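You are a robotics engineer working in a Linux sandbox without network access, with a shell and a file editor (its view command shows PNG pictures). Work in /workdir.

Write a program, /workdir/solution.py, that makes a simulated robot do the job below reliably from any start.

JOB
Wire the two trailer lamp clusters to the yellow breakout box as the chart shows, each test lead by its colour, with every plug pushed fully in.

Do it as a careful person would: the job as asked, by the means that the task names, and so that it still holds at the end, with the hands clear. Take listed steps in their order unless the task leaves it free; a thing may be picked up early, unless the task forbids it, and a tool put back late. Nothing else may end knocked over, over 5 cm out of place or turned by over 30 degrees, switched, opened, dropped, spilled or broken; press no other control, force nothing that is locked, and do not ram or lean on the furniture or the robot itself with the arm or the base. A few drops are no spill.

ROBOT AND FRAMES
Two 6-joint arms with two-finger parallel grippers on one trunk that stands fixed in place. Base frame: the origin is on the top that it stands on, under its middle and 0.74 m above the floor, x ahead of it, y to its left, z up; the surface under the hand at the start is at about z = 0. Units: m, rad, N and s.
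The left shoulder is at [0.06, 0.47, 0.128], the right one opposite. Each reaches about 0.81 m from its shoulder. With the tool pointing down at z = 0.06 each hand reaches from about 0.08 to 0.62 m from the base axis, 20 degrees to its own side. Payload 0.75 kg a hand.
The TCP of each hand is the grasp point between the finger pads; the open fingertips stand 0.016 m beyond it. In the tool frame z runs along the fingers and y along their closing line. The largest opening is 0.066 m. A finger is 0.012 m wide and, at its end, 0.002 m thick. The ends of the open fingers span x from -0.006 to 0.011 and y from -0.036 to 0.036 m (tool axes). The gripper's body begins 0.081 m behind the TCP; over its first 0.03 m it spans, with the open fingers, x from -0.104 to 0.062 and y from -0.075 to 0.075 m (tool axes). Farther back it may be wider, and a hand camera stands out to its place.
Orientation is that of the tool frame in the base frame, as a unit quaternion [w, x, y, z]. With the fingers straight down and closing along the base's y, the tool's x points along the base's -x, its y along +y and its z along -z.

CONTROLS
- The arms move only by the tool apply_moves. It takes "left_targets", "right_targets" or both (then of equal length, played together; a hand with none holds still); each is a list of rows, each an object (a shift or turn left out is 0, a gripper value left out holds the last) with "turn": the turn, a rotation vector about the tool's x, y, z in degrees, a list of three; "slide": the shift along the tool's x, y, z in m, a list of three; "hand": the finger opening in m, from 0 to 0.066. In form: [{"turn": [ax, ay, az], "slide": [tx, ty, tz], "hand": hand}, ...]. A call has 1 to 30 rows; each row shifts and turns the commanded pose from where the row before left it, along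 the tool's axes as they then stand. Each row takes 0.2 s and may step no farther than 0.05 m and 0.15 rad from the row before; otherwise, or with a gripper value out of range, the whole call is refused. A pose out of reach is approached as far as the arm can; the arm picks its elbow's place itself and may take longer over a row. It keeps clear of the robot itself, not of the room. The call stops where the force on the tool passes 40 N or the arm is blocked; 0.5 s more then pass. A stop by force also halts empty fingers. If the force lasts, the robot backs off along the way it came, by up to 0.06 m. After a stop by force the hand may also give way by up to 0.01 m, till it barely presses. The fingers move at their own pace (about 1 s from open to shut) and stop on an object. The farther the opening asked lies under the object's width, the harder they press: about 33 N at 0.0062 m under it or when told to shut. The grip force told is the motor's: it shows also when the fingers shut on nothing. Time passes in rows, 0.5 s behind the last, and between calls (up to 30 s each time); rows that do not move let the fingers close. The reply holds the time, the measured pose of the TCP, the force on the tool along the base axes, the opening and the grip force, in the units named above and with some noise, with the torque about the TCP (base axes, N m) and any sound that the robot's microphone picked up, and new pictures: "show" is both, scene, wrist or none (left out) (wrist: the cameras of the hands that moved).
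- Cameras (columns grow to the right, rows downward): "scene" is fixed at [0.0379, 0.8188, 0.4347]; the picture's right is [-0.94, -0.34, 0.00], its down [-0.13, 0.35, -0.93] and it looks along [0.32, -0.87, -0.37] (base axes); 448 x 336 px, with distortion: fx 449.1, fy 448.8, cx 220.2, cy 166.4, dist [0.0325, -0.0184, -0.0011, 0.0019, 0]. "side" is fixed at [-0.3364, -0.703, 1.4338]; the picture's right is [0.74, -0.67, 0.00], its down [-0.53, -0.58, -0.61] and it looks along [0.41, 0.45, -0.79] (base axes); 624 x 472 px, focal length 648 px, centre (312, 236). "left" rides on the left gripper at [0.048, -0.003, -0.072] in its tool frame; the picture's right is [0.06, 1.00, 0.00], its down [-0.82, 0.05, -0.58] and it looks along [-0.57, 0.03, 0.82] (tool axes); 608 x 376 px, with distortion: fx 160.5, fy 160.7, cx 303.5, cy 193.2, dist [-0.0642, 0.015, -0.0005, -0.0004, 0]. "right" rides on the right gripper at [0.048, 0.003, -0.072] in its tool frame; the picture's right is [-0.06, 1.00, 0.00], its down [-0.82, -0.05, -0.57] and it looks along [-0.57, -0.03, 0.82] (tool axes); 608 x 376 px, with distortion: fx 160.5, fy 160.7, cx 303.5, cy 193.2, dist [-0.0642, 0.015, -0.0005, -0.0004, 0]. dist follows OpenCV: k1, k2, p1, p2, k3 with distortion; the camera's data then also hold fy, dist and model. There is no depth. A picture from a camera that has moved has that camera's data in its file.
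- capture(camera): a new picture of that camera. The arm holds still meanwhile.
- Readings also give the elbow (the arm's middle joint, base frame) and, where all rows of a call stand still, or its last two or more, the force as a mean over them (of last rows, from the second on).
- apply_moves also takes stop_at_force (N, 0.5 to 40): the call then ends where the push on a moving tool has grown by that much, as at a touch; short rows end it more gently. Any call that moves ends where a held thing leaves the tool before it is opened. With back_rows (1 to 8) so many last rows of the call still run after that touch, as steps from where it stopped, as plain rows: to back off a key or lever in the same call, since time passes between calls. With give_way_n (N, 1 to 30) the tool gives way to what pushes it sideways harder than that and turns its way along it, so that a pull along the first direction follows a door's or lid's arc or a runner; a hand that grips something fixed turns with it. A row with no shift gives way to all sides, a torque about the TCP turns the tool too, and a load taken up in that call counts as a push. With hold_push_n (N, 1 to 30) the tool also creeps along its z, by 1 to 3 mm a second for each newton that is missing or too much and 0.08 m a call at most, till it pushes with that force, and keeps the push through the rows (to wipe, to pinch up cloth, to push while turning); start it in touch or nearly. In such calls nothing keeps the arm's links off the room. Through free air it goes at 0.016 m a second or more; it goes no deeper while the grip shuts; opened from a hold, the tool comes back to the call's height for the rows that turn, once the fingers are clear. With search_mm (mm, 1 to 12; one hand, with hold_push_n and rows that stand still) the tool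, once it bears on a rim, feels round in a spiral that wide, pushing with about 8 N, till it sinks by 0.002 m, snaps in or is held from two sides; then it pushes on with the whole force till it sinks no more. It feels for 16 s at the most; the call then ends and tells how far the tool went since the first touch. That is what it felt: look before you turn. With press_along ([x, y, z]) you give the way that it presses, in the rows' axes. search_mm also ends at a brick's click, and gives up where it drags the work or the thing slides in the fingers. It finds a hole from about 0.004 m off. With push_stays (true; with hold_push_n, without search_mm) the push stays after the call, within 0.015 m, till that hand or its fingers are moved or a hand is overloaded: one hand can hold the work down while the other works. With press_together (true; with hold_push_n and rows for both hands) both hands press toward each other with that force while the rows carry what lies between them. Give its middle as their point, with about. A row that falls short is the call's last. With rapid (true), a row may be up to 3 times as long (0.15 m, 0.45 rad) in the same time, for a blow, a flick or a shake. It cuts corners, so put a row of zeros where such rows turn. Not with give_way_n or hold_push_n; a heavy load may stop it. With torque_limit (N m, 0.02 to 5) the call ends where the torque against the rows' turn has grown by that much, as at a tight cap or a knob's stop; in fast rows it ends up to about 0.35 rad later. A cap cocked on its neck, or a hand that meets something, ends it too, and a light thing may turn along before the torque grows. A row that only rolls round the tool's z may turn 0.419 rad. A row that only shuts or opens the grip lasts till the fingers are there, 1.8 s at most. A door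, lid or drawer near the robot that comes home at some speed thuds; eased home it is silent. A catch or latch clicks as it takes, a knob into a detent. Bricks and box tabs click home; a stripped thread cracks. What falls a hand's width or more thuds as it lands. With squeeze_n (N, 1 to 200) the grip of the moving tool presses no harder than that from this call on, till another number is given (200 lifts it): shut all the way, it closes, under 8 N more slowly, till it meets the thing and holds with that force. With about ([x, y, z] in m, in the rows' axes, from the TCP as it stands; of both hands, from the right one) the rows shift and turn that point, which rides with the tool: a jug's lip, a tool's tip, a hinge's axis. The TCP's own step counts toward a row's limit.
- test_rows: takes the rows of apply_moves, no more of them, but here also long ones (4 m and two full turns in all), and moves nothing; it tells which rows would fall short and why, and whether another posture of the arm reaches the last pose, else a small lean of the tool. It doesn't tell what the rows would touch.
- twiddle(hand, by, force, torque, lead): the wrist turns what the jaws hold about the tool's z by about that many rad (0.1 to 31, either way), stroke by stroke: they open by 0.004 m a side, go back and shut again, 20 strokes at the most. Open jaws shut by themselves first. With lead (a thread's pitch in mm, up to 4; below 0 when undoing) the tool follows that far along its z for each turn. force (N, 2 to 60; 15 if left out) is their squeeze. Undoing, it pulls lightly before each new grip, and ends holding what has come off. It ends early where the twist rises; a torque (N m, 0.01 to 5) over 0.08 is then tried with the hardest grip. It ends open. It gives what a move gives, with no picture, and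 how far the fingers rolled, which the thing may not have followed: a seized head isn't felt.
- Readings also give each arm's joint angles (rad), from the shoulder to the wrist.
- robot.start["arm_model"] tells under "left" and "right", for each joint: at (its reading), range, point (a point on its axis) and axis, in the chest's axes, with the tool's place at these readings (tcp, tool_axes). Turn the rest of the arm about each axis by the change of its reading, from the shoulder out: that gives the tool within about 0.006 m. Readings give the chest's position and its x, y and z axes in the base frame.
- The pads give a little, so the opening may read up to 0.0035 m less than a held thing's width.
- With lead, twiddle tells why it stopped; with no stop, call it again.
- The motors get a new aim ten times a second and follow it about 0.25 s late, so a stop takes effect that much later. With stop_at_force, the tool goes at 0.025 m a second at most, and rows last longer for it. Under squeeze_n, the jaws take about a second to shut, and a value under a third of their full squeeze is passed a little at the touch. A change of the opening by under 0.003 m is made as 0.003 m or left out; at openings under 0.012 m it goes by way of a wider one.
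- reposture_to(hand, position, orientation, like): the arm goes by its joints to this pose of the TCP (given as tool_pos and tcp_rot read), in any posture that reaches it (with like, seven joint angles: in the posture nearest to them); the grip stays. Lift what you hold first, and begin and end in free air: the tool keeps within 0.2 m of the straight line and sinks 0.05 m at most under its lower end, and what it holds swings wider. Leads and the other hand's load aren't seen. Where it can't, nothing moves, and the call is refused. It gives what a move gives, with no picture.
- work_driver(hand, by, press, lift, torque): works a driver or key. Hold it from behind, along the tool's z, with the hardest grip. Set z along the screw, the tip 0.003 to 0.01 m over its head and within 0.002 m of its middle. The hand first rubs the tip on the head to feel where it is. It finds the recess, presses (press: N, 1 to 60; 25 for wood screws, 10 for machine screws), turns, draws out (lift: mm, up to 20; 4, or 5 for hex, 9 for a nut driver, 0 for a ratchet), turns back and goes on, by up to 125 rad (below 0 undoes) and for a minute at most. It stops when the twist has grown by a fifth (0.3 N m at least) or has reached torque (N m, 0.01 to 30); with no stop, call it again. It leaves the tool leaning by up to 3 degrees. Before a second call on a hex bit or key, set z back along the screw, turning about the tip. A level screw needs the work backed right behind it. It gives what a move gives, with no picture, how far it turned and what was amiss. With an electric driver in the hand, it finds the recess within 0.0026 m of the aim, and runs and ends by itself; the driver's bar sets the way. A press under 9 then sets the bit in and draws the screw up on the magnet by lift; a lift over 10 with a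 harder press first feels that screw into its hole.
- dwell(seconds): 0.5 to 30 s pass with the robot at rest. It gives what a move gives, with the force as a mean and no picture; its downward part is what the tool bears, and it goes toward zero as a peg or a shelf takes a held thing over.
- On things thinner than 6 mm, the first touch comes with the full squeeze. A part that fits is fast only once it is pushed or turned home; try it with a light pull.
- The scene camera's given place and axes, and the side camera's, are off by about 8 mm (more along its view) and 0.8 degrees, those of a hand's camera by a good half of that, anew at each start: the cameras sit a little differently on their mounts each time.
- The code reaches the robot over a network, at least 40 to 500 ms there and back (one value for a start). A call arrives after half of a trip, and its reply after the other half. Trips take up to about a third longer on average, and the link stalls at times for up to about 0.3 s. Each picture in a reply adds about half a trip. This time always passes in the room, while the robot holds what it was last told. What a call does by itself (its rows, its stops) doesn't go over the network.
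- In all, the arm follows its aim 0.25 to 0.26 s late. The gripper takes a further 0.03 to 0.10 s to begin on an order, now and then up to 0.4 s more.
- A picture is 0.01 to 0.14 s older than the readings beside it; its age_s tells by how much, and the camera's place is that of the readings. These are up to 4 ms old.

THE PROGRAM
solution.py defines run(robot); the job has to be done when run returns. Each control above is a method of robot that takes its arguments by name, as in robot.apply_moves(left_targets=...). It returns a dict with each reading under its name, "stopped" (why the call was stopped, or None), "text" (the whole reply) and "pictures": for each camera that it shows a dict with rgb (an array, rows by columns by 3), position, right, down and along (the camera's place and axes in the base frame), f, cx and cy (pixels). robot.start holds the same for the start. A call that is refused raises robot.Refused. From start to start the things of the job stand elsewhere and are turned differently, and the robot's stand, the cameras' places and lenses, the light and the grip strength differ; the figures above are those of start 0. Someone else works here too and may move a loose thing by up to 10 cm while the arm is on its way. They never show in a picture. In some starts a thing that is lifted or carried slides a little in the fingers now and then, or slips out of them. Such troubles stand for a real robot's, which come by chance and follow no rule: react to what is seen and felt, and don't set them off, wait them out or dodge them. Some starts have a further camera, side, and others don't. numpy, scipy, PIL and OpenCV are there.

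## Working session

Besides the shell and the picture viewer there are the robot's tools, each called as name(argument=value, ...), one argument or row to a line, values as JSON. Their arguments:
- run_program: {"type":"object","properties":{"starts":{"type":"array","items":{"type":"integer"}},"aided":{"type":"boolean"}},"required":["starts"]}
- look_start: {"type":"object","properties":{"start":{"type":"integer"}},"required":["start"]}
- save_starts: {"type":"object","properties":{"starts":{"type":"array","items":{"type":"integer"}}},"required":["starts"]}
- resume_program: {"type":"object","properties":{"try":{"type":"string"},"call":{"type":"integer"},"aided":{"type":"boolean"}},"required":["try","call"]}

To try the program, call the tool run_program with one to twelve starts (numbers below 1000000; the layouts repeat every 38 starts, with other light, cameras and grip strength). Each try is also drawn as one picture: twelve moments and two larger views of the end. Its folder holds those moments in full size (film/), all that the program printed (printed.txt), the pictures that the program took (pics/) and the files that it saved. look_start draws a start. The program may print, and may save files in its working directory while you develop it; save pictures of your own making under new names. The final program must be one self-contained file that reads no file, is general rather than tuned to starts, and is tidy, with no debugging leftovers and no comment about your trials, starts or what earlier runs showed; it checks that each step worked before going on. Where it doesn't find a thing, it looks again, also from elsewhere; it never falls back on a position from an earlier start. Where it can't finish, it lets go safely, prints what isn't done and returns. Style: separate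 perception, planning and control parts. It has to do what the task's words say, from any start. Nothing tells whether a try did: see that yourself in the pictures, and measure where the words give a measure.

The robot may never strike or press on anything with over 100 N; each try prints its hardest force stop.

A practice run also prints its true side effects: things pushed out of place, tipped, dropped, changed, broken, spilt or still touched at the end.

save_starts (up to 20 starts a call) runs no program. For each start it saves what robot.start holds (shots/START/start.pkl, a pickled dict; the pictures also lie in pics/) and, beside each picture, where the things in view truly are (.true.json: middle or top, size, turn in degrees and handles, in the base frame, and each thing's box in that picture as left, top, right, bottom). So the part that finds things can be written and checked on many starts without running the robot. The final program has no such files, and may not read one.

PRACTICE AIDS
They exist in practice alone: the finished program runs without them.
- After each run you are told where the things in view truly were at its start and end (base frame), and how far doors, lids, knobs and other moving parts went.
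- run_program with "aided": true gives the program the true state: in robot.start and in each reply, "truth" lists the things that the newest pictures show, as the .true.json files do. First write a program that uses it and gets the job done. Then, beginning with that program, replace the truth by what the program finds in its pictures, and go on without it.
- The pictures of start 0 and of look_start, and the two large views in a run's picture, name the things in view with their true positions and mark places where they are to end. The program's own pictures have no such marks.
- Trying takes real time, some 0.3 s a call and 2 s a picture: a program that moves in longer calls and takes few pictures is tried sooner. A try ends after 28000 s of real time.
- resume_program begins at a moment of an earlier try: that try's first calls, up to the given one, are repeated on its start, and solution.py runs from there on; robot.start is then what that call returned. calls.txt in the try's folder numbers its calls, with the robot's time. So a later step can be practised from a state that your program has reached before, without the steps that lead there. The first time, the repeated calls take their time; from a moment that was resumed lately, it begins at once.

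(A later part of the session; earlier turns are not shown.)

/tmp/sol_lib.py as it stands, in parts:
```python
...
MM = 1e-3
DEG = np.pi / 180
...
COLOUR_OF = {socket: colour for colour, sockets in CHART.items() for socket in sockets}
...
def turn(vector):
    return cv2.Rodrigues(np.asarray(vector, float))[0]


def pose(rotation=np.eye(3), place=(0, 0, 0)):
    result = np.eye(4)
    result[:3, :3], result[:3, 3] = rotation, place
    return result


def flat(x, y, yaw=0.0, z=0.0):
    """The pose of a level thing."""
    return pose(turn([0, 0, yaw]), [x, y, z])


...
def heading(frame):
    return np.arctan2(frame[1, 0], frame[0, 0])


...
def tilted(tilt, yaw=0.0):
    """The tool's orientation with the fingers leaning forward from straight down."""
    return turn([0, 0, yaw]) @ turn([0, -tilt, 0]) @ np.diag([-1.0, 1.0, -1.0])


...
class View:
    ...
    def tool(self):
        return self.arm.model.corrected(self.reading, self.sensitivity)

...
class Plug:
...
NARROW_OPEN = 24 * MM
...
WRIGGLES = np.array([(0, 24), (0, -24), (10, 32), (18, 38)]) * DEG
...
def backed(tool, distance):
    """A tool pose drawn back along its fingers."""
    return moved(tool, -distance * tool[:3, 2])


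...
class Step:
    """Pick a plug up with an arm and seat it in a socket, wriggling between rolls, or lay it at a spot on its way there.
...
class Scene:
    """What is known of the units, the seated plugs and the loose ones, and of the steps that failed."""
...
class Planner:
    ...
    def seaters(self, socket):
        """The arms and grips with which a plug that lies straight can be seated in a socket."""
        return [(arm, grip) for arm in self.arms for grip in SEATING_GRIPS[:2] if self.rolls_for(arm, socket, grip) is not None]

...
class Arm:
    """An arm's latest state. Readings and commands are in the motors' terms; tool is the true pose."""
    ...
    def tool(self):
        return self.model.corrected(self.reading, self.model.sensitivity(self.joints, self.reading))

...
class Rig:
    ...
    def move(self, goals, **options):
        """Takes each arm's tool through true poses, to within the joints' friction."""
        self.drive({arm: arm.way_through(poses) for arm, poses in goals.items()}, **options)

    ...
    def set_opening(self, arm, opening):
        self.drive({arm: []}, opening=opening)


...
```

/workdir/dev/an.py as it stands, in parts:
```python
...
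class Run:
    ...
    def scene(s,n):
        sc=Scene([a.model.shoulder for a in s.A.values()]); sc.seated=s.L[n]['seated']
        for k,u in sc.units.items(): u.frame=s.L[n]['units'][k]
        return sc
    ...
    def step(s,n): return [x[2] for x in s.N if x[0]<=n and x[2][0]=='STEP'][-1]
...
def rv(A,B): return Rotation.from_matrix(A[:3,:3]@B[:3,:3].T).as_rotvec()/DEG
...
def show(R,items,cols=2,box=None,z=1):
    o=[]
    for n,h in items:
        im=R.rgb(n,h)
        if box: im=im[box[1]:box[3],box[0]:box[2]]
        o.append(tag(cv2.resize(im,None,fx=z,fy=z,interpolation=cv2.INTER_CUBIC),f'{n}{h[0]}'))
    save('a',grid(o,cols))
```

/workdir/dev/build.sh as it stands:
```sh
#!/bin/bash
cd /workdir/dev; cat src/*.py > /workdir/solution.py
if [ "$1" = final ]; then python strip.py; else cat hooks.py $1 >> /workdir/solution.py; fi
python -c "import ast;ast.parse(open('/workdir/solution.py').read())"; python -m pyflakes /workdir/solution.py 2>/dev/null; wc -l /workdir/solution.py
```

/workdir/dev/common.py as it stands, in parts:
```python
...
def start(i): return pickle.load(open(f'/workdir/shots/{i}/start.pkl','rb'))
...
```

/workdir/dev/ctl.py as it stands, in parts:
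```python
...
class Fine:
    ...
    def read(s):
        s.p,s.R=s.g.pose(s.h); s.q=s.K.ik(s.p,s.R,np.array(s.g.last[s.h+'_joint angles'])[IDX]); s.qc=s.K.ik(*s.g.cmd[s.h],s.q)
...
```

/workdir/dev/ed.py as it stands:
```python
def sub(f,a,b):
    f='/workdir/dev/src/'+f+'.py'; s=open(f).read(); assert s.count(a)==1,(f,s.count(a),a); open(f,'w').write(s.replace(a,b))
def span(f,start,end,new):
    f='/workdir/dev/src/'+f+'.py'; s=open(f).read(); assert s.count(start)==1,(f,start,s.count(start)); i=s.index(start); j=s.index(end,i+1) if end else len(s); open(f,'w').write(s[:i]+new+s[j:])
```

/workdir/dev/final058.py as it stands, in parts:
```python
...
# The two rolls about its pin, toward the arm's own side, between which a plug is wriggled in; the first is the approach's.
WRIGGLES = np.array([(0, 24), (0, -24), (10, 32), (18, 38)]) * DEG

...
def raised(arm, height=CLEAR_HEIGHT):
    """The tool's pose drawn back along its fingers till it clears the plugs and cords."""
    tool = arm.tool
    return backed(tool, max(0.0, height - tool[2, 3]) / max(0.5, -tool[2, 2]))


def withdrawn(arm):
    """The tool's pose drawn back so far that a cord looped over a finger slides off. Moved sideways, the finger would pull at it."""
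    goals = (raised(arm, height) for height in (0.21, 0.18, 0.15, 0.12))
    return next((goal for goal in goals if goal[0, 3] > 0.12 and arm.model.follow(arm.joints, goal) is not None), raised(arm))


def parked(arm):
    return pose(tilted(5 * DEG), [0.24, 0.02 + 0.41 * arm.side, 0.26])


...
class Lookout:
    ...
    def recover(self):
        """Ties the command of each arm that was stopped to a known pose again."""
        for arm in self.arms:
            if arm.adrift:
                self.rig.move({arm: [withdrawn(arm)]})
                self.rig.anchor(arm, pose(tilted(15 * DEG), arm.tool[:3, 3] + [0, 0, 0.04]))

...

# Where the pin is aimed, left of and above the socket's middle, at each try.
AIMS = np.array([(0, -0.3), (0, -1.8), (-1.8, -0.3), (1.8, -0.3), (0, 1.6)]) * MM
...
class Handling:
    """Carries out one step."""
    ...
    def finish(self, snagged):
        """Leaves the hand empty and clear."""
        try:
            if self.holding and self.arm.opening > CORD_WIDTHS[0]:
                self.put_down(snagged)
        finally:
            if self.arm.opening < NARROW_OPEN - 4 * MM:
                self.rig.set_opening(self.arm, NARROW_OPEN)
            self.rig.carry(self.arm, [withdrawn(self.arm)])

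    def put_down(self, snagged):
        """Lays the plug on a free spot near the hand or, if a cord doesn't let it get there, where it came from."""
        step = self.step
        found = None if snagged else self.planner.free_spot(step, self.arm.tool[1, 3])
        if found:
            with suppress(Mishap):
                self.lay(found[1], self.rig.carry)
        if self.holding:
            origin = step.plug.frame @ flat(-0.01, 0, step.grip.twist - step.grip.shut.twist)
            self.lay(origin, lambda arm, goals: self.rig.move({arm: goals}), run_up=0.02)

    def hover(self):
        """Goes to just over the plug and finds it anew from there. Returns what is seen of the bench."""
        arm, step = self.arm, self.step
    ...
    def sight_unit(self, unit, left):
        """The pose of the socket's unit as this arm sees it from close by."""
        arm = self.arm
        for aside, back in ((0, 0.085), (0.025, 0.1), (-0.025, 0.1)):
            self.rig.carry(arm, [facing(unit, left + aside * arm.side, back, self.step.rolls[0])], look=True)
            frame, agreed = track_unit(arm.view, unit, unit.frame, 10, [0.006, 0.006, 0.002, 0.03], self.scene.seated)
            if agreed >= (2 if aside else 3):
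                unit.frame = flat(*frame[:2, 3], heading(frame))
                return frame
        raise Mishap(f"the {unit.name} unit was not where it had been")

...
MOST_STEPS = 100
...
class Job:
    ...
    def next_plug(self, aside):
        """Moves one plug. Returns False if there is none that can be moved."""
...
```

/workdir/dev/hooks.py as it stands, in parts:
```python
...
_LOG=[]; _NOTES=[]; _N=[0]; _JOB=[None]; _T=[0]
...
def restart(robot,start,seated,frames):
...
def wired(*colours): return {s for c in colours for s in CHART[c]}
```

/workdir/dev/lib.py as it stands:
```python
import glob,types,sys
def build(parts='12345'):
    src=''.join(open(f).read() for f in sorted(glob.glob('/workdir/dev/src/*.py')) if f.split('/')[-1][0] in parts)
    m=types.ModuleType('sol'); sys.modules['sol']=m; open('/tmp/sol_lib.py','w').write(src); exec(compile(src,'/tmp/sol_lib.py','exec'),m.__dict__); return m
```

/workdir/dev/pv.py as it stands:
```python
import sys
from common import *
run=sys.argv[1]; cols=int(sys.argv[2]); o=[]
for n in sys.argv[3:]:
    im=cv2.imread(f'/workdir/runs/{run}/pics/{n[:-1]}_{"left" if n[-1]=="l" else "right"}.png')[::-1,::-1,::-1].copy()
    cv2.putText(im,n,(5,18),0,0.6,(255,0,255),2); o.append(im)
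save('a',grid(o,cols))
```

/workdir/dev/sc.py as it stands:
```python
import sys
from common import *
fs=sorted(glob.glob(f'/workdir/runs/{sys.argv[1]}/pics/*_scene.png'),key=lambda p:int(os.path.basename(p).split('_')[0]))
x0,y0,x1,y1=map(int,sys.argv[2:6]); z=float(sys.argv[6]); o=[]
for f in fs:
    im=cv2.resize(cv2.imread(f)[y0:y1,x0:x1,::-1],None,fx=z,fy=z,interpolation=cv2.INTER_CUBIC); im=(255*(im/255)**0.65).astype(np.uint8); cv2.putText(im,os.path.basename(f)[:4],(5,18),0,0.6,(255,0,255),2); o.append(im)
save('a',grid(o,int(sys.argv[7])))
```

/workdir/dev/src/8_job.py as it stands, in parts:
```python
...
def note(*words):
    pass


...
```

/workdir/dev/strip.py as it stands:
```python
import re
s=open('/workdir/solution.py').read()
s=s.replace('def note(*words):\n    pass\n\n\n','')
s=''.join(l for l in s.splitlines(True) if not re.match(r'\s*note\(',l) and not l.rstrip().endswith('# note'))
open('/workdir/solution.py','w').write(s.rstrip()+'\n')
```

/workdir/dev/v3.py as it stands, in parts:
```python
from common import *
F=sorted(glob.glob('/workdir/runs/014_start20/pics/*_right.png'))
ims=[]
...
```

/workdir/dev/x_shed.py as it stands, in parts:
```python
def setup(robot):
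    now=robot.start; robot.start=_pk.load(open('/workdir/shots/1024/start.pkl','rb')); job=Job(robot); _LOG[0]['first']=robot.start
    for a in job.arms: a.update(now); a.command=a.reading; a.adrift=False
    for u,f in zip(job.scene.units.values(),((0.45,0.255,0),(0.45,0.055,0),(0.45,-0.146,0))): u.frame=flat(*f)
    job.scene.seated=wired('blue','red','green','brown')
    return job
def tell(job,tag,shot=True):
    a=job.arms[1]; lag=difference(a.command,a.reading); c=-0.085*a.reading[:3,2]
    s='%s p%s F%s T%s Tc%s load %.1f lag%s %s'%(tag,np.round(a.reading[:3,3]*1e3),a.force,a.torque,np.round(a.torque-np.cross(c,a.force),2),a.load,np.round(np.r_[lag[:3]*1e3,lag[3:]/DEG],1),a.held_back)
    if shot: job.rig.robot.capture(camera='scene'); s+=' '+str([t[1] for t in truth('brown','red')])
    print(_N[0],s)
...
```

```bash
cd /workdir/runs/061_start1024; head -5 printed.txt; ls pics | grep right.png | tr '\n' ' '; cd /workdir/dev; python sc.py 061_start1024 150 40 270 180 3.0 5; cp ../view/a.png ../view/b.png; python pv.py 061_start1024 2 $(ls ../runs/061_start1024/pics | grep right.png | sed 's/_right.png/r/')
```

```text
3 snag p[ 427. -157.   86.] F[18.2, 19.0, -22.0] T[0.21, -0.48, 0.19] Tc[ 1.82 -1.18  0.92] load 18.7 lag[-0.3  1.1 28.   1.8 -1.6 -0. ] True [[442.0, -30.0, 36.0], [456.0, -157.0, 37.0], [443.0, 38.0, 36.0], [453.0, -111.0, 36.0]]
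6 shut p[ 445. -156.   81.] F[-3.6, -3.8, 1.4] T[0.16, -0.23, 0.15] Tc[-0.14 -0.    0.01] load -1.5 lag[-0.2 -1.5 -6.1 -0.8  0.4  0. ] False [[442.0, -30.0, 36.0], [456.0, -157.0, 36.0], [443.0, 38.0, 36.0], [453.0, -111.0, 36.0]]
9 up0.05 p[ 436. -159.   88.] F[1.3, 1.7, -7.6] T[0.16, -0.21, 0.11] Tc[ 0.32 -0.05  0.17] load 6.9 lag[-0.4  2.3  6.8  0.4 -0.8  0.3] False [[442.0, -30.0, 36.0], [456.0, -157.0, 36.0], [443.0, 38.0, 36.0], [453.0, -111.0, 36.0]]
11 up0.065 p[ 430. -158.  101.] F[0.4, 0.7, -9.0] T[0.16, -0.27, 0.16] Tc[0.25 0.   0.19] load 8.3 lag[-0.1  1.5  7.7  0.6 -0.8  0.1] False [[442.0, -30.0, 36.0], [456.0, -157.0, 36.0], [443.0, 38.0, 36.0], [453.0, -111.0, 36.0]]
13 up0.08 p[ 423. -156.  114.] F[-0.1, 0.7, -8.2] T[0.15, -0.28, 0.17] Tc[0.24 0.01 0.19] load 7.6 lag[ 0.3  0.5  7.8  0.6 -0.7 -0.1] False [[442.0, -30.0, 36.0], [456.0, -157.0, 36.0], [443.0, 38.0, 36.0], [453.0, -111.0, 36.0]]
781_right.png 792_right.png 796_right.png 799_right.png 
```

View /workdir/view/b.png

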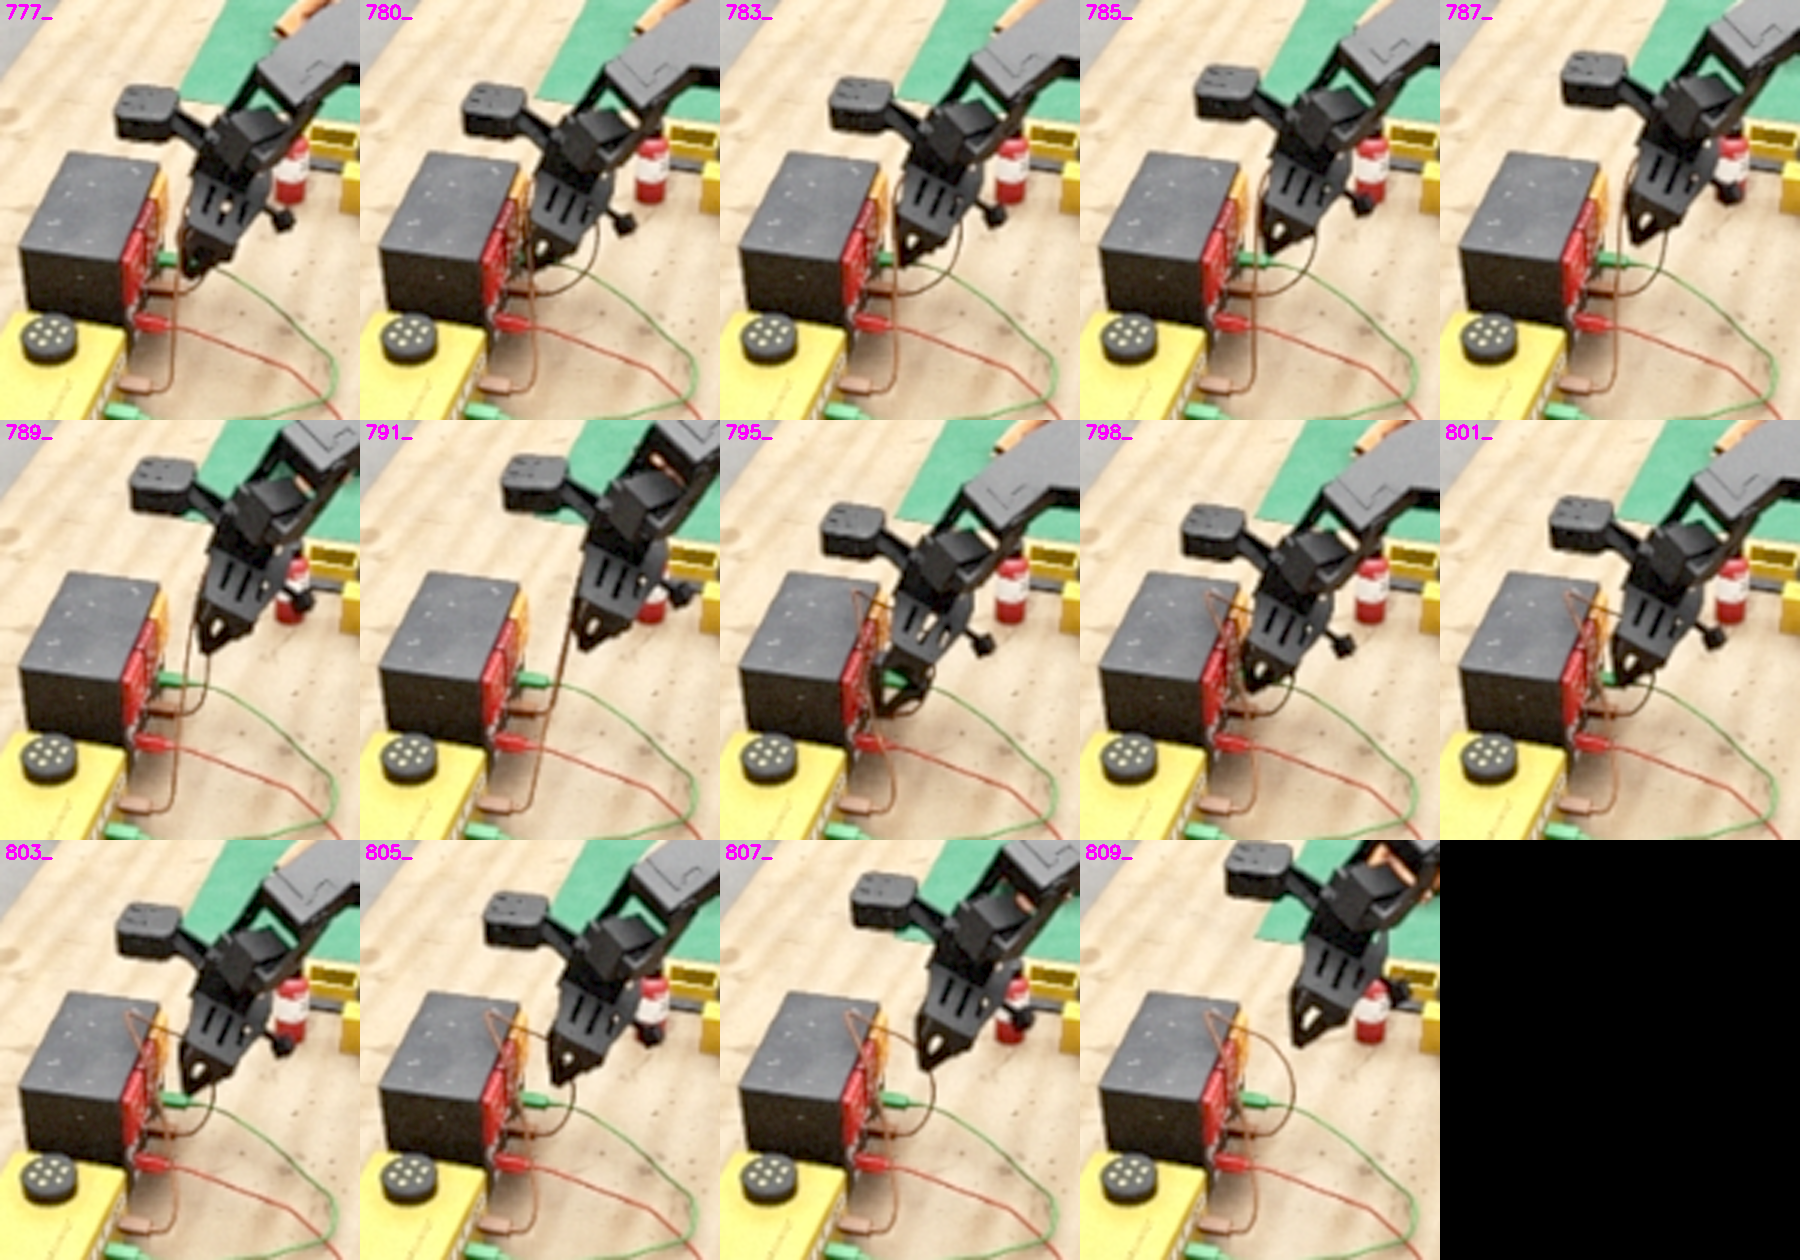

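View /workdir/view/a.png

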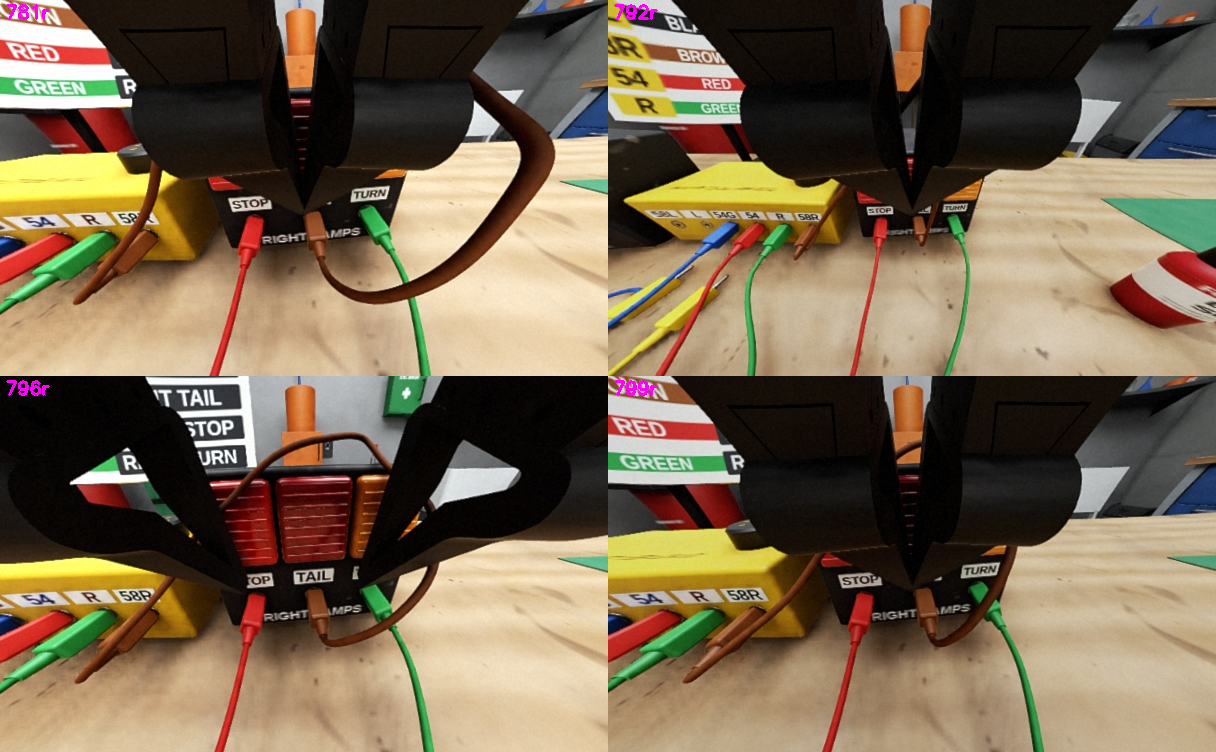

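```bash
cd /workdir/dev; mkdir -p old058; cp src/* old058/; cat > e.py <<'E'
from ed import *
sub('8_job','''                self.rig.set_opening(self.arm, NARROW_OPEN)
            self.rig.carry(self.arm, [withdrawn(self.arm)])
''','''                self.rig.set_opening(self.arm, NARROW_OPEN)
            self.withdraw()

    def withdraw(self):
        """Takes the hand up. A cord that has hooked behind a finger is given slack, and the finger is drawn in from under it."""
        arm, rig = self.arm, self.rig
        low, goal = backed(arm.tool, 0.028), withdrawn(arm)
        for lean in SHEDDING_LEANS:
            with suppress(Snag):
                return rig.carry(arm, [goal])
            note('shed', lean, arm.load)
            rig.move({arm: [low]})
            rig.set_opening(arm, 5 * MM)
            goal = withdrawn(arm) @ pose(turn([0, lean, 0]))
        return rig.carry(arm, [goal])
''')
sub('8_job','''# Where the pin is aimed''','''# How far the fingers are leaned back at each try to draw them out of a cord.
SHEDDING_LEANS = np.array([0, 0, 25, -25, 25]) * DEG

# Where the pin is aimed''')
E
python e.py; cp x_head.txt x_shed.py; cat >> x_shed.py <<'E'
    job=setup(robot); rig=job.rig; a=job.arms[1]
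    h=Handling(rig,job.planner,Step(Plug('brown',np.eye(4),1),('right','TAIL'),None,arm=a))
    carry=rig.carry
    def spy(*x,**k):
        try: carry(*x,**k)
        finally: tell(job,'carry')
    rig.carry=spy
    try: h.withdraw()
    except Snag: print('still caught')
E
./build.sh x_shed.py; cat > t59.py <<'E'
from an import *
import sol
st=start(1024); arms=[Arm(st,h) for h in('left','right')]
sc=Scene([a.model.shoulder for a in arms]); U=sc.units; P=Planner(sc,arms)
print(rv(pose(tilted(30*DEG))@pose(turn([0,25*DEG,0])),pose(tilted(5*DEG))))
old=sol.WRIGGLES; new=np.vstack([old,np.array([(-12,-30),(-26,-40)])*DEG])
for name,y,dx,yaw in (('nominal',0.05,0,0),('left',0.1,0,0),('box back 15',0.05,0.015,0),('box back 30',0.05,0.03,0),('box back 45',0.05,0.045,0),('box fwd 30',0.05,-0.03,0),('yaw-10',0.05,0.015,-10),('yaw10',0.05,0.015,10)):
    U['left'].frame=flat(0.45,y+0.205); U['box'].frame=flat(0.45+dx,y,yaw*DEG); U['right'].frame=flat(0.45,y-0.205); o=[]
    for full in (0,1):
      for s in COLOUR_OF:
        sc.seated=set(COLOUR_OF)-{s} if full else set()
        r=[]
        for W in (old,new):
            sol.WRIGGLES=W; r.append([(a.name[0],round(g.tilt/DEG)) for a,g in P.seaters(s)])
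        if r[0]!=r[1] or not r[0]: o.append((full,s,r))
    print(name,*o,sep='\n   ')
E
python t59.py
```

```text
2142 /workdir/solution.py
[0. 0. 0.]
nominal
left
box back 15
box back 30
   (0, ('box', '58L'), [[('l', 38)], [('l', 30), ('l', 38)]])
   (1, ('box', '58L'), [[('l', 38)], [('l', 30), ('l', 38)]])
box back 45
   (0, ('box', '58L'), [[], [('l', 30), ('l', 38)]])
   (1, ('box', '58L'), [[], [('l', 38)]])
box fwd 30
yaw-10
   (0, ('box', 'L'), [[('l', 30)], [('l', 30), ('l', 38)]])
   (0, ('box', '58L'), [[], [('l', 30), ('l', 38)]])
   (1, ('box', 'L'), [[('l', 30)], [('l', 30), ('l', 38)]])
   (1, ('box', '58L'), [[], [('l', 38)]])
yaw10
   (0, ('box', '58R'), [[('l', 30), ('l', 38)], [('l', 30), ('l', 38), ('r', 38)]])
   (1, ('box', '58R'), [[('l', 38)], [('l', 38), ('r', 38)]])
```

resume_program(
  try="058_start1024",
  call=717,
  aided=true,
)

```text
start 1024: the program ran to its end; ended at 1067 s after 15 calls; force stops 0; side effects: none; picture: runs/062_start1024/film.png
truly, at the start (base frame, m): yellow test lead middle [0.275, 0.103, 0.003]; yellow plug middle [0.398, 0.109, 0.007], turned -100.0 degrees; yellow plug middle [0.387, 0.06, 0.007], turned -100.0 degrees; blue test lead middle [0.255, -0.113, 0.004]; blue plug middle [0.361, -0.053, 0.007], turned -77.0 degrees; blue plug middle [0.38, -0.116, 0.007], turned -78.0 degrees; black test lead middle [0.192, 0.165, 0.003]; black plug middle [0.309, 0.202, 0.007], turned -84.0 degrees; black plug middle [0.311, 0.148, 0.007], turned -88.0 degrees; brown test lead middle [0.27, 0.22, 0.003]; brown plug middle [0.391, 0.228, 0.007], turned -98.0 degrees; brown plug middle [0.384, 0.178, 0.007], turned -98.0 degrees; red test lead middle [0.294, -0.127, 0.003];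 red plug middle [0.405, -0.178, 0.007], turned -126.0 degrees; red plug middle [0.374, -0.217, 0.007], turned -127.0 degrees; green test lead middle [0.263, 0.0, 0.003]
truly, at the end (base frame, m): yellow test lead middle [0.275, 0.104, 0.003]; yellow plug middle [0.398, 0.109, 0.007], turned -100.0 degrees; yellow plug middle [0.387, 0.06, 0.007], turned -101.0 degrees; blue test lead middle [0.378, 0.142, 0.015]; blue plug middle [0.437, 0.209, 0.036], turned 87.0 degrees; blue plug middle [0.444, 0.072, 0.036], turned -91.0 degrees; black test lead middle [0.273, 0.274, 0.003]; black plug middle [0.363, 0.205, 0.007], turned -148.0 degrees; black plug middle [0.321, 0.151, 0.007], turned -150.0 degrees; brown test lead middle [0.435, -0.141, 0.093]; brown plug middle [0.442, -0.03, 0.036], turned -90.0 degrees; brown plug middle [0.456, -0.157, 0.036], turned -162.0 degrees; red test lead middle [0.336, -0.045, 0.018]; red plug middle [0.443, 0.038, 0.036], turned -91.0 degrees; red plug middle [0.453, -0.111, 0.036], turned -87.0 degrees; green test lead middle [0.344, -0.106, 0.02]
3 carry p[ 427. -157.   86.] F[18.2, 19.0, -22.0] T[0.21, -0.48, 0.19] Tc[ 1.82 -1.18  0.92] load 18.7 lag[-0.3  1.1 28.   1.8 -1.6 -0. ] True [[442.0, -30.0, 36.0], [456.0, -157.0, 37.0], [443.0, 38.0, 36.0], [453.0, -111.0, 36.0]]
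8 carry p[ 413. -155.  129.] F[1.6, 2.8, -13.5] T[0.14, -0.23, 0.17] Tc[0.42 0.1  0.27] load 13.0 lag[ 1.8  0.1 12.9  1.3 -1.4 -0.3] True [[442.0, -30.0, 37.0], [456.0, -157.0, 37.0], [443.0, 38.0, 36.0], [453.0, -111.0, 36.0]]
15 carry p[ 387. -154.  204.] F[3.3, 2.7, -5.8] T[0.09, -0.14, 0.09] Tc[ 0.32 -0.19  0.2 ] load 6.1 lag[ 1.5  1.5  6.4  0.7 -0.4  0.3] False [[442.0, -30.0, 36.0], [456.0, -157.0, 36.0], [443.0, 38.0, 36.0], [453.0, -111.0, 36.0]]
seated 8 steps 0 pushes 0 mishaps 0 calls 15 t 1066.6 cpu 0
```

```bash
cd /workdir/dev; cat > e.py <<'E'
from ed import *
sub('6_plan','(10, 32), (18, 38)])','(10, 32), (18, 38), (-12, -30), (-24, -40)])')
E
python e.py; cp x_head.txt x_shed.py; cat >> x_shed.py <<'E'
    global MOST_STEPS
    job=setup(robot); rig=job.rig; a=job.arms[1]
    Handling(rig,job.planner,Step(Plug('brown',np.eye(4),1),('right','TAIL'),None,arm=a)).withdraw()
    robot.start=_LOG[-1]['reply']
    job=restart(robot,1024,wired('blue','red','green','brown'),((0.45,0.255,0),(0.456,0.055,-1),(0.469,-0.156,3)))
    rig=job.rig; a=job.arms[0]
    rig.move({a:[raised(a,0.15),pose(tilted(45*DEG),[0.38,0.115,0.1])],job.arms[1]:[raised(job.arms[1],0.15),parked(job.arms[1])]},opening=0.0)
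    with suppress(Mishap): rig.move({a:[pose(tilted(45*DEG),[x,0.12,0.045]) for x in (0.43,0.44,0.45,0.46,0.47,0.478)]})
    rig.move({a:[pose(tilted(45*DEG),[0.38,0.115,0.12])]})
    steps=job.planner.steps_for; job.planner.steps_for=lambda c: steps(c) if c=='black' else []
    for i in range(4):
        try: job.lookout.recover(); job.next_plug(0)
        except Mishap as m: print(m)
        print([(k,np.round(u.frame[:2,3],3),round(heading(u.frame)/DEG)) for k,u in job.scene.units.items()])
        if ('box','58L') in job.scene.seated: break
E
./build.sh x_shed.py
```

```text
2148 /workdir/solution.py
```

resume_program(
  try="058_start1024",
  call=717,
  aided=true,
)

```text
start 1024: the program ran to its end; ended at 1331 s after 168 calls; force stops 0; side effects: none; picture: runs/063_start1024/film.png
truly, at the start (base frame, m): yellow test lead middle [0.275, 0.103, 0.003]; yellow plug middle [0.398, 0.109, 0.007], turned -100.0 degrees; yellow plug middle [0.387, 0.06, 0.007], turned -100.0 degrees; blue test lead middle [0.255, -0.113, 0.004]; blue plug middle [0.361, -0.053, 0.007], turned -77.0 degrees; blue plug middle [0.38, -0.116, 0.007], turned -78.0 degrees; black test lead middle [0.192, 0.165, 0.003]; black plug middle [0.309, 0.202, 0.007], turned -84.0 degrees; black plug middle [0.311, 0.148, 0.007], turned -88.0 degrees; brown test lead middle [0.27, 0.22, 0.003]; brown plug middle [0.391, 0.228, 0.007], turned -98.0 degrees; brown plug middle [0.384, 0.178, 0.007], turned -98.0 degrees; red test lead middle [0.294, -0.127, 0.003]; red plug middle [0.405, -0.178, 0.007], turned -126.0 degrees; red plug middle [0.374, -0.217, 0.007], turned -127.0 degrees; green test lead middle [0.263, 0.0, 0.003]
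truly, at the end (base frame, m): yellow test lead middle [0.275, 0.104, 0.003]; yellow plug middle [0.398, 0.109, 0.007], turned -100.0 degrees; yellow plug middle [0.387, 0.06, 0.007], turned -101.0 degrees; blue test lead middle [0.381, 0.143, 0.014]; blue plug middle [0.437, 0.209, 0.036], turned 96.0 degrees; blue plug middle [0.444, 0.072, 0.036], turned -91.0 degrees; black test lead middle [0.339, 0.201, 0.014]; black plug middle [0.445, 0.14, 0.035], turned -91.0 degrees; black plug middle [0.437, 0.255, 0.036], turned -90.0 degrees; brown test lead middle [0.437, -0.139, 0.094]; brown plug middle [0.442, -0.03, 0.036], turned -91.0 degrees; brown plug middle [0.455, -0.157, 0.036], turned -154.0 degrees; red test lead middle [0.336, -0.046, 0.018]; red plug middle [0.443, 0.038, 0.036], turned -91.0 degrees; red plug middle [0.453, -0.111, 0.036], turned -87.0 degrees; green test lead middle [0.344, -0.107, 0.02]
[('left', array([0.456, 0.258]), 0), ('box', array([0.463, 0.058]), -1), ('right', array([ 0.475, -0.153]), 3)]
[('left', array([0.456, 0.258]), 0), ('box', array([0.464, 0.058]), -1), ('right', array([ 0.475, -0.153]), 3)]
seated 10 steps 2 pushes 2 mishaps 0 calls 168 t 1331.1 cpu 42
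```

```bash
cd /workdir/dev; cut -c1-170 ../runs/063_start1024/notes.txt | head -12; python - <<'E'
from an import *
R=Run('063_start1024')
for e in R.L:
    if 26<=e.get('n',0)<=34: print(e['n'],e['reply'].get('left_tool_pos'),e['cmd']['left'][:3,3]*1e3,e['reply'].get('left_force'),e['reply'].get('stopped'))
E
python - <<'E'
s=open('/workdir/dev/x_shed.py').read()
i=s.index("    rig=job.rig; a=job.arms[0]"); j=s.index("    steps=job.planner")
s=s[:i]+"    global WRIGGLES; WRIGGLES=WRIGGLES[::-1]\n"+s[j:]
open('/workdir/dev/x_shed.py','w').write(s)
E
./build.sh x_shed.py
```

```text
2 t1056 load 18.5 (0.427,-0.157,0.0857)
2 t1056 snag (-0.427,0.959,27.8,29.9,-27.4,-1.04) (18.2,19.1,-21.8) (0.427,-0.157,0.0857)
2 t1056 shed 0 18.5
7 t1062 load 27.1 (0.397,-0.151,0.138)
7 t1062 snag (2.96,-2.3,37.8,59.9,-54.4,-4.66) (14.9,18.1,-26.8) (0.397,-0.151,0.138)
7 t1062 shed 0 27.1
23 t1079 mount left 0.912
23 t1079 mount right 0.956
31 t1115 calibrated 135 ((0.456,0.258,0.134),(0.463,0.0578,-1.16),(0.475,-0.153,3.1))
36 t1134 plugs 2 ((yel,40,11,-10,0.783),(yel,39,6,-12,0.774),(bla,33,15,-60,0.807),(bla,37,21,-57,0.801))
36 t1134 STEP black left (left,TAIL) (0.327,0.155) -60 (30,0,0) (0,-24) 0.31 0 (0.311,0.168)
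37 t1146 hover (0.979,(0.5,0),-1)
26 [0.3764, 0.1188, 0.108] [381.6 115.2 115.4] [-4.8, 10.6, 0.1] None
27 [0.2913, 0.1342, 0.0941] [294.2 131.4  98.9] [-5.5, 3.9, 1.9] None
28 [0.3351, 0.2084, 0.0802] [340.6 206.   95.3] [0.5, -1.5, -9.4] None
29 [0.2906, 0.2137, 0.0928] [292.8 209.9  99.7] [-2.5, 9.2, 0.2] None
30 [0.3392, 0.2103, 0.0938] [342.1 208.6  98.9] [-7.9, 8.9, -2.0] None
31 [0.2994, 0.2764, 0.1007] [298.4 278.4 102.3] [1.8, -0.3, 2.2] None
32 [0.3767, 0.1204, 0.086] [379.5 117.8 100.2] [5.8, -12.6, -2.5] None
33 [0.4522, 0.1082, 0.0322] [477.5 122.6  44.7] [-19.9, 11.9, 3.2] None
34 [0.3831, 0.1149, 0.1055] [379.2 118.  119.9] [5.9, -11.9, -3.8] None
2145 /workdir/solution.py
```

resume_program(
  try="058_start1024",
  call=717,
  aided=true,
)

```text
start 1024: the program ran to its end; ended at 1396 s after 232 calls; force stops 0; side effects: none; picture: runs/064_start1024/film.png
truly, at the start (base frame, m): yellow test lead middle [0.275, 0.103, 0.003]; yellow plug middle [0.398, 0.109, 0.007], turned -100.0 degrees; yellow plug middle [0.387, 0.06, 0.007], turned -100.0 degrees; blue test lead middle [0.255, -0.113, 0.004]; blue plug middle [0.361, -0.053, 0.007], turned -77.0 degrees; blue plug middle [0.38, -0.116, 0.007], turned -78.0 degrees; black test lead middle [0.192, 0.165, 0.003]; black plug middle [0.309, 0.202, 0.007], turned -84.0 degrees; black plug middle [0.311, 0.148, 0.007], turned -88.0 degrees; brown test lead middle [0.27, 0.22, 0.003]; brown plug middle [0.391, 0.228, 0.007], turned -98.0 degrees; brown plug middle [0.384, 0.178, 0.007], turned -98.0 degrees; red test lead middle [0.294, -0.127, 0.003]; red plug middle [0.405, -0.178, 0.007], turned -126.0 degrees; red plug middle [0.374, -0.217, 0.007], turned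 -127.0 degrees; green test lead middle [0.263, 0.0, 0.003]
truly, at the end (base frame, m): yellow test lead middle [0.275, 0.104, 0.003]; yellow plug middle [0.398, 0.109, 0.007], turned -100.0 degrees; yellow plug middle [0.387, 0.06, 0.007], turned -101.0 degrees; blue test lead middle [0.381, 0.143, 0.014]; blue plug middle [0.437, 0.209, 0.036], turned 95.0 degrees; blue plug middle [0.444, 0.072, 0.036], turned -91.0 degrees; black test lead middle [0.288, 0.257, 0.011]; black plug middle [0.272, 0.161, 0.009], turned -100.0 degrees; black plug middle [0.437, 0.255, 0.036], turned -90.0 degrees; brown test lead middle [0.433, -0.141, 0.092]; brown plug middle [0.442, -0.03, 0.036], turned -90.0 degrees; brown plug middle [0.456, -0.157, 0.036], turned -161.0 degrees; red test lead middle [0.336, -0.045, 0.018]; red plug middle [0.443, 0.038, 0.036], turned -91.0 degrees; red plug middle [0.453, -0.111, 0.036], turned -87.0 degrees; green test lead middle [0.344, -0.106, 0.02]
[('left', array([0.455, 0.259]), 0), ('box', array([0.463, 0.059]), -1), ('right', array([ 0.476, -0.152]), 3)]
the box unit was not where it had been
[('left', array([0.455, 0.259]), 0), ('box', array([0.463, 0.059]), -1), ('right', array([ 0.476, -0.152]), 3)]
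the box unit was not where it had been
[('left', array([0.455, 0.259]), 0), ('box', array([0.463, 0.059]), -1), ('right', array([ 0.476, -0.152]), 3)]
the box unit was not where it had been
[('left', array([0.455, 0.259]), 0), ('box', array([0.463, 0.059]), -1), ('right', array([ 0.476, -0.152]), 3)]
seated 9 steps 4 pushes 1 mishaps 0 calls 232 t 1396.0 cpu 50
```

```bash
cd /workdir/dev; cut -c1-150 ../runs/064_start1024/notes.txt | sed -n '10,60p' | grep -v " load "; sed -n '/^def sight_marks/,/^def calibrate/p' src/3_units.py; python - <<'E'
from an import *
R=Run('064_start1024')
m=[x[0] for x in R.N if x[2][0]=='STEP']
ns=[e['n'] for e in R.L[1:] if m[1]<e['n']<m[2] and list(e['pics'])==['left']]
show(R,[(n,'left') for n in ns[-4:]],2)
for n in ns[-3:]:
    a=R.arm(n,'left'); print(n,a.tool[:3,3]*1e3,a.joints)
E
```

```text
32 t1124 plugs 2 ((yel,40,11,-7,0.768),(yel,39,6,-11,0.765),(bla,33,16,-60,0.826),(bla,37,21,-57,0.801))
32 t1124 STEP black left (left,TAIL) (0.327,0.155) -60 (30,0,0) (-12,-30) 0.524 0 (0.31,0.169)
33 t1134 hover (0.999,(-1,1.5),0)
33 t1134 shaft (0.000471)
41 t1144 down 0 (0.27,0.16,0.868)
43 t1146 grip 11.7
59 t1162 aloft (0.33,0.152,0.516) (-4.21,7.62,13.9,-31.8,-12.9,-1.05) (1,-0.1,-5.9)
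62 t1183 touch (0.35,0.164,0.451)
63 t1188 landed (0.227,0.169,0.339)
74 t1197 hold 11.7 (-1.66,-1.99,1.29)
76 t1200 locate 5 (0.194,0.085,-0.0533) 0.0923
80 t1204 near (0.0312,-0.291,0.0896) (-22.8,-2.33,0.473)
86 t1209 aim 2.6 (-1.91,0.247,-0.482) -3.42
87 t1210 depth -1.1 0
107 t1238 push -1.0 5:2.5 5:3.5 5:6.0 5:8.4 5:8.5 6:9.2 7:9.7 8:10.5 9:11.9 9:13.0 13.0 SNAP
116 t1250 plugs 2 ((yel,39,6,-10,0.777),(yel,40,11,-10,0.763),(bla,31,16,-109,0.839))
116 t1250 STEP black left (box,58L) (0.314,0.158) -109 (30,20,0) (-24,-40) -19.2 0 False
117 t1256 hover (0.914,(-0.5,-0.5),1)
117 t1256 shaft (0,0.0608,0.0656,0.0692)
125 t1266 down 0 (0.993,0.143,0.356)
127 t1268 grip 11.7
132 t1275 hold 11.7 (-2.47,-1.21,8.09)
135 t1279 locate 2 (0.385,-0.586,0.0511) -0.0729
136 t1280 locate 0 (0,0,0) 0
137 t1282 locate 1 (0.158,-0.264,0.0368) -0.0118
137 t1282 aside (0.649,(0.28,0.169))
156 t1304 plugs 2 ((yel,40,11,-9,0.769),(yel,39,6,-11,0.761),(bla,28,17,-25,0.831))
156 t1304 STEP black left (box,58L) (0.277,0.17) -25 (30,0,0) (-24,-40) -19.6 0 False
157 t1308 hover (0.939,(0.5,0),-3)
157 t1308 shaft (0,0.0608,0.0656,0.0692)
165 t1318 down 0 (-0.671,-0.997,0.415)
167 t1320 grip 11.7
173 t1326 hold 11.7 (1.08,-0.0847,-7.67)
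176 t1330 locate 2 (0.649,-0.57,0.35) -0.161
177 t1331 locate 0 (0,0,0) 0
178 t1332 locate 1 (0.136,-0.768,0.0387) -0.0107
178 t1332 aside (0.366,(0.325,0.169))
195 t1353 plugs 2 ((yel,40,11,-8,0.781),(yel,39,6,-10,0.767),(bla,32,16,-4,0.802))
195 t1353 STEP black left (box,58L) (0.323,0.164) -4 (30,0,0) (-24,-40) -17.6 0 False
196 t1358 hover (0.921,(1,1),0)
196 t1358 shaft (0,0.0608,0.0656,0.0692)
204 t1367 down 0 (0.675,-0.719,-0.878)
206 t1369 grip 12
210 t1373 hold 12 (-2.25,-0.588,-2.18)
213 t1377 locate 2 (0.205,-0.663,0.339) -0.448
214 t1378 locate 0 (0,0,0) 0
215 t1379 locate 0 (0,0,0) 0
215 t1379 aside (0.743,(0.28,0.169))
def sight_marks(view, unit, in_camera, reach, covered=(), least=0.72):
    """Finds a unit's marks within reach (mm) of where its pose in the camera's frame puts them."""
    found = []
    for mark, (u, z, width, height) in unit.marks.items():
        points = apply(in_camera, on_face(np.array([u, u + 1, u]), np.array([z, z, z + 1])))
        pixels = view.lens.project(points)
        inside = np.all((pixels[0] > 5) & (pixels[0] < np.array(view.lens.shape[::-1]) - 5))
        if points[0, 2] < 0.04 or not inside or (mark[0] == "ring" and (unit.name, mark[1]) in covered):
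            continue
        pixel_size = np.linalg.norm(np.linalg.pinv((pixels[1:] - pixels[0]).T), axis=1)
        if pixel_size.max() > (2.2 if mark[0] == "ring" else 3.2):
            continue
        step = max(0.4, 0.5 * pixel_size.min())
        margin = int(reach / step) + 1

        def grid(extra):
            across, up = int(width / 2 / step) + extra, int(height / 2 / step) + extra
            return u + step * np.arange(-across, across + 1), z - step * np.arange(-up, up + 1)

        window = view.lens.project(apply(in_camera, on_face(*np.meshgrid(*grid(margin)))))
        template = unit.drawing.template(*grid(0), 0.9 * pixel_size)
        peak = summit(correlate(sample(view.image, window), sample(view.clear, window) > 0, template, 0.62)[0])
        if peak and peak[2] > least:
            seen = on_face(u + (peak[0] - margin) * step, z - (peak[1] - margin) * step)
            found.append(Sighting(view, unit, mark, on_face(u, z), view.lens.project(apply(in_camera, seen))))
    return found


def calibrate(sightings):
135 [377.7 143.2 112.2] [ 1.1  0.4  1.7 -0.9  1.2  1.4]
136 [364.3 167.8 103.9] [ 1.1  0.3  1.8 -1.   1.2  1.4]
137 [361.7 121.4 109.8] [ 1.2  0.4  1.7 -0.9  1.3  1.4]
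```

View /workdir/view/a.png

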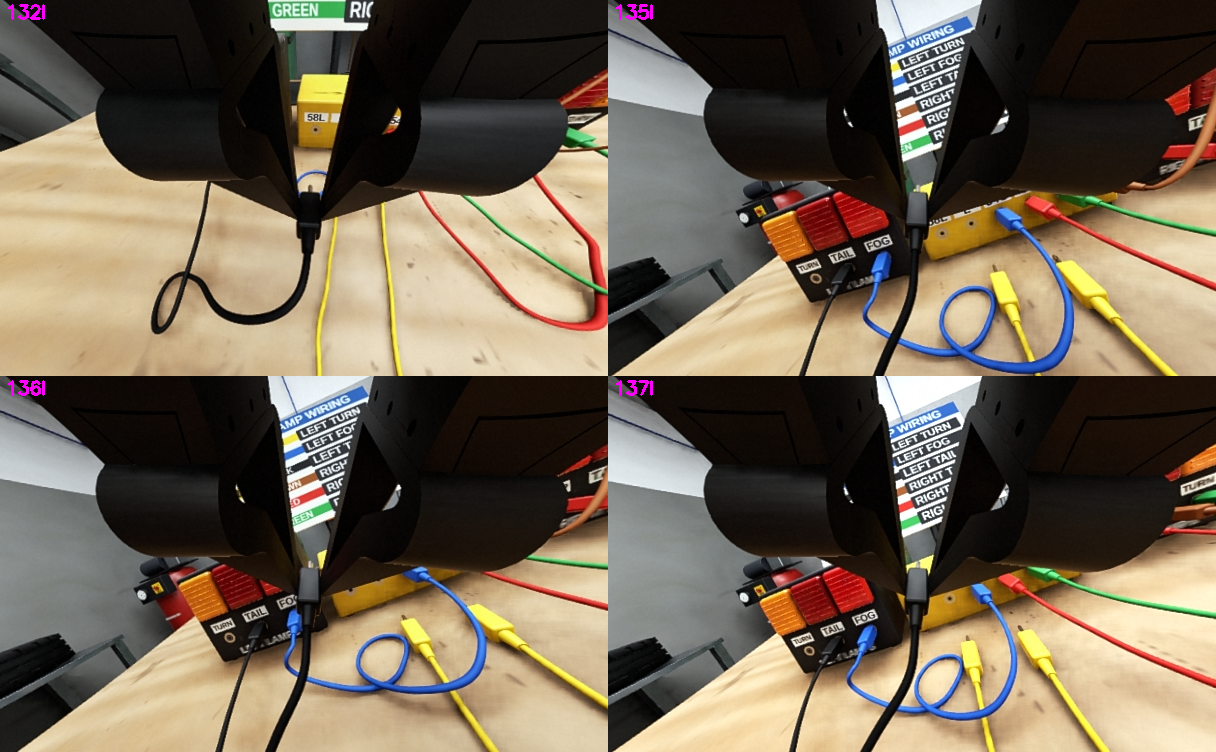

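```bash
cd /workdir/dev; cat > e.py <<'E'
from ed import *
sub('8_job','''        """The pose of the socket's unit as this arm sees it from close by."""
        arm = self.arm
''','''        """The pose of the socket's unit as this arm sees it from close by. The hand rolls only where that helps it to reach."""
        arm = self.arm
        roll = arm.side * max(arm.side * self.step.rolls[0], 0)
''')
sub('8_job','left + aside * arm.side, back, self.step.rolls[0])','left + aside * arm.side, back, roll)')
E
python e.py; ./build.sh final; python unused.py; diff final058.py ../solution.py; cp ../solution.py final065.py
```

```text
2023 /workdir/solution.py
unused ['__init__', 'run']
undefined []
longest 140
911c911
< WRIGGLES = np.array([(0, 24), (0, -24), (10, 32), (18, 38)]) * DEG
---
> WRIGGLES = np.array([(0, 24), (0, -24), (10, 32), (18, 38), (-12, -30), (-24, -40)]) * DEG
1702a1703,1705
> # How far the fingers are leaned back at each try to draw them out of a cord.
> SHEDDING_LEANS = np.array([0, 0, 25, -25, 25]) * DEG
> 
1747c1750,1762
<             self.rig.carry(self.arm, [withdrawn(self.arm)])
---
>             self.withdraw()
> 
>     def withdraw(self):
>         """Takes the hand up. A cord that has hooked behind a finger is given slack, and the finger is drawn in from under it."""
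>         arm, rig = self.arm, self.rig
>         low, goal = backed(arm.tool, 0.028), withdrawn(arm)
>         for lean in SHEDDING_LEANS:
>             with suppress(Snag):
>                 return rig.carry(arm, [goal])
>             rig.move({arm: [low]})
>             rig.set_opening(arm, 5 * MM)
>             goal = withdrawn(arm) @ pose(turn([0, lean, 0]))
>         return rig.carry(arm, [goal])
1848c1863
<         """The pose of the socket's unit as this arm sees it from close by."""
---
>         """The pose of the socket's unit as this arm sees it from close by. The hand rolls only where that helps it to reach."""
1849a1865
>         roll = arm.side * max(arm.side * self.step.rolls[0], 0)
1851c1867
<             self.rig.carry(arm, [facing(unit, left + aside * arm.side, back, self.step.rolls[0])], look=True)
---
>             self.rig.carry(arm, [facing(unit, left + aside * arm.side, back, roll)], look=True)
```

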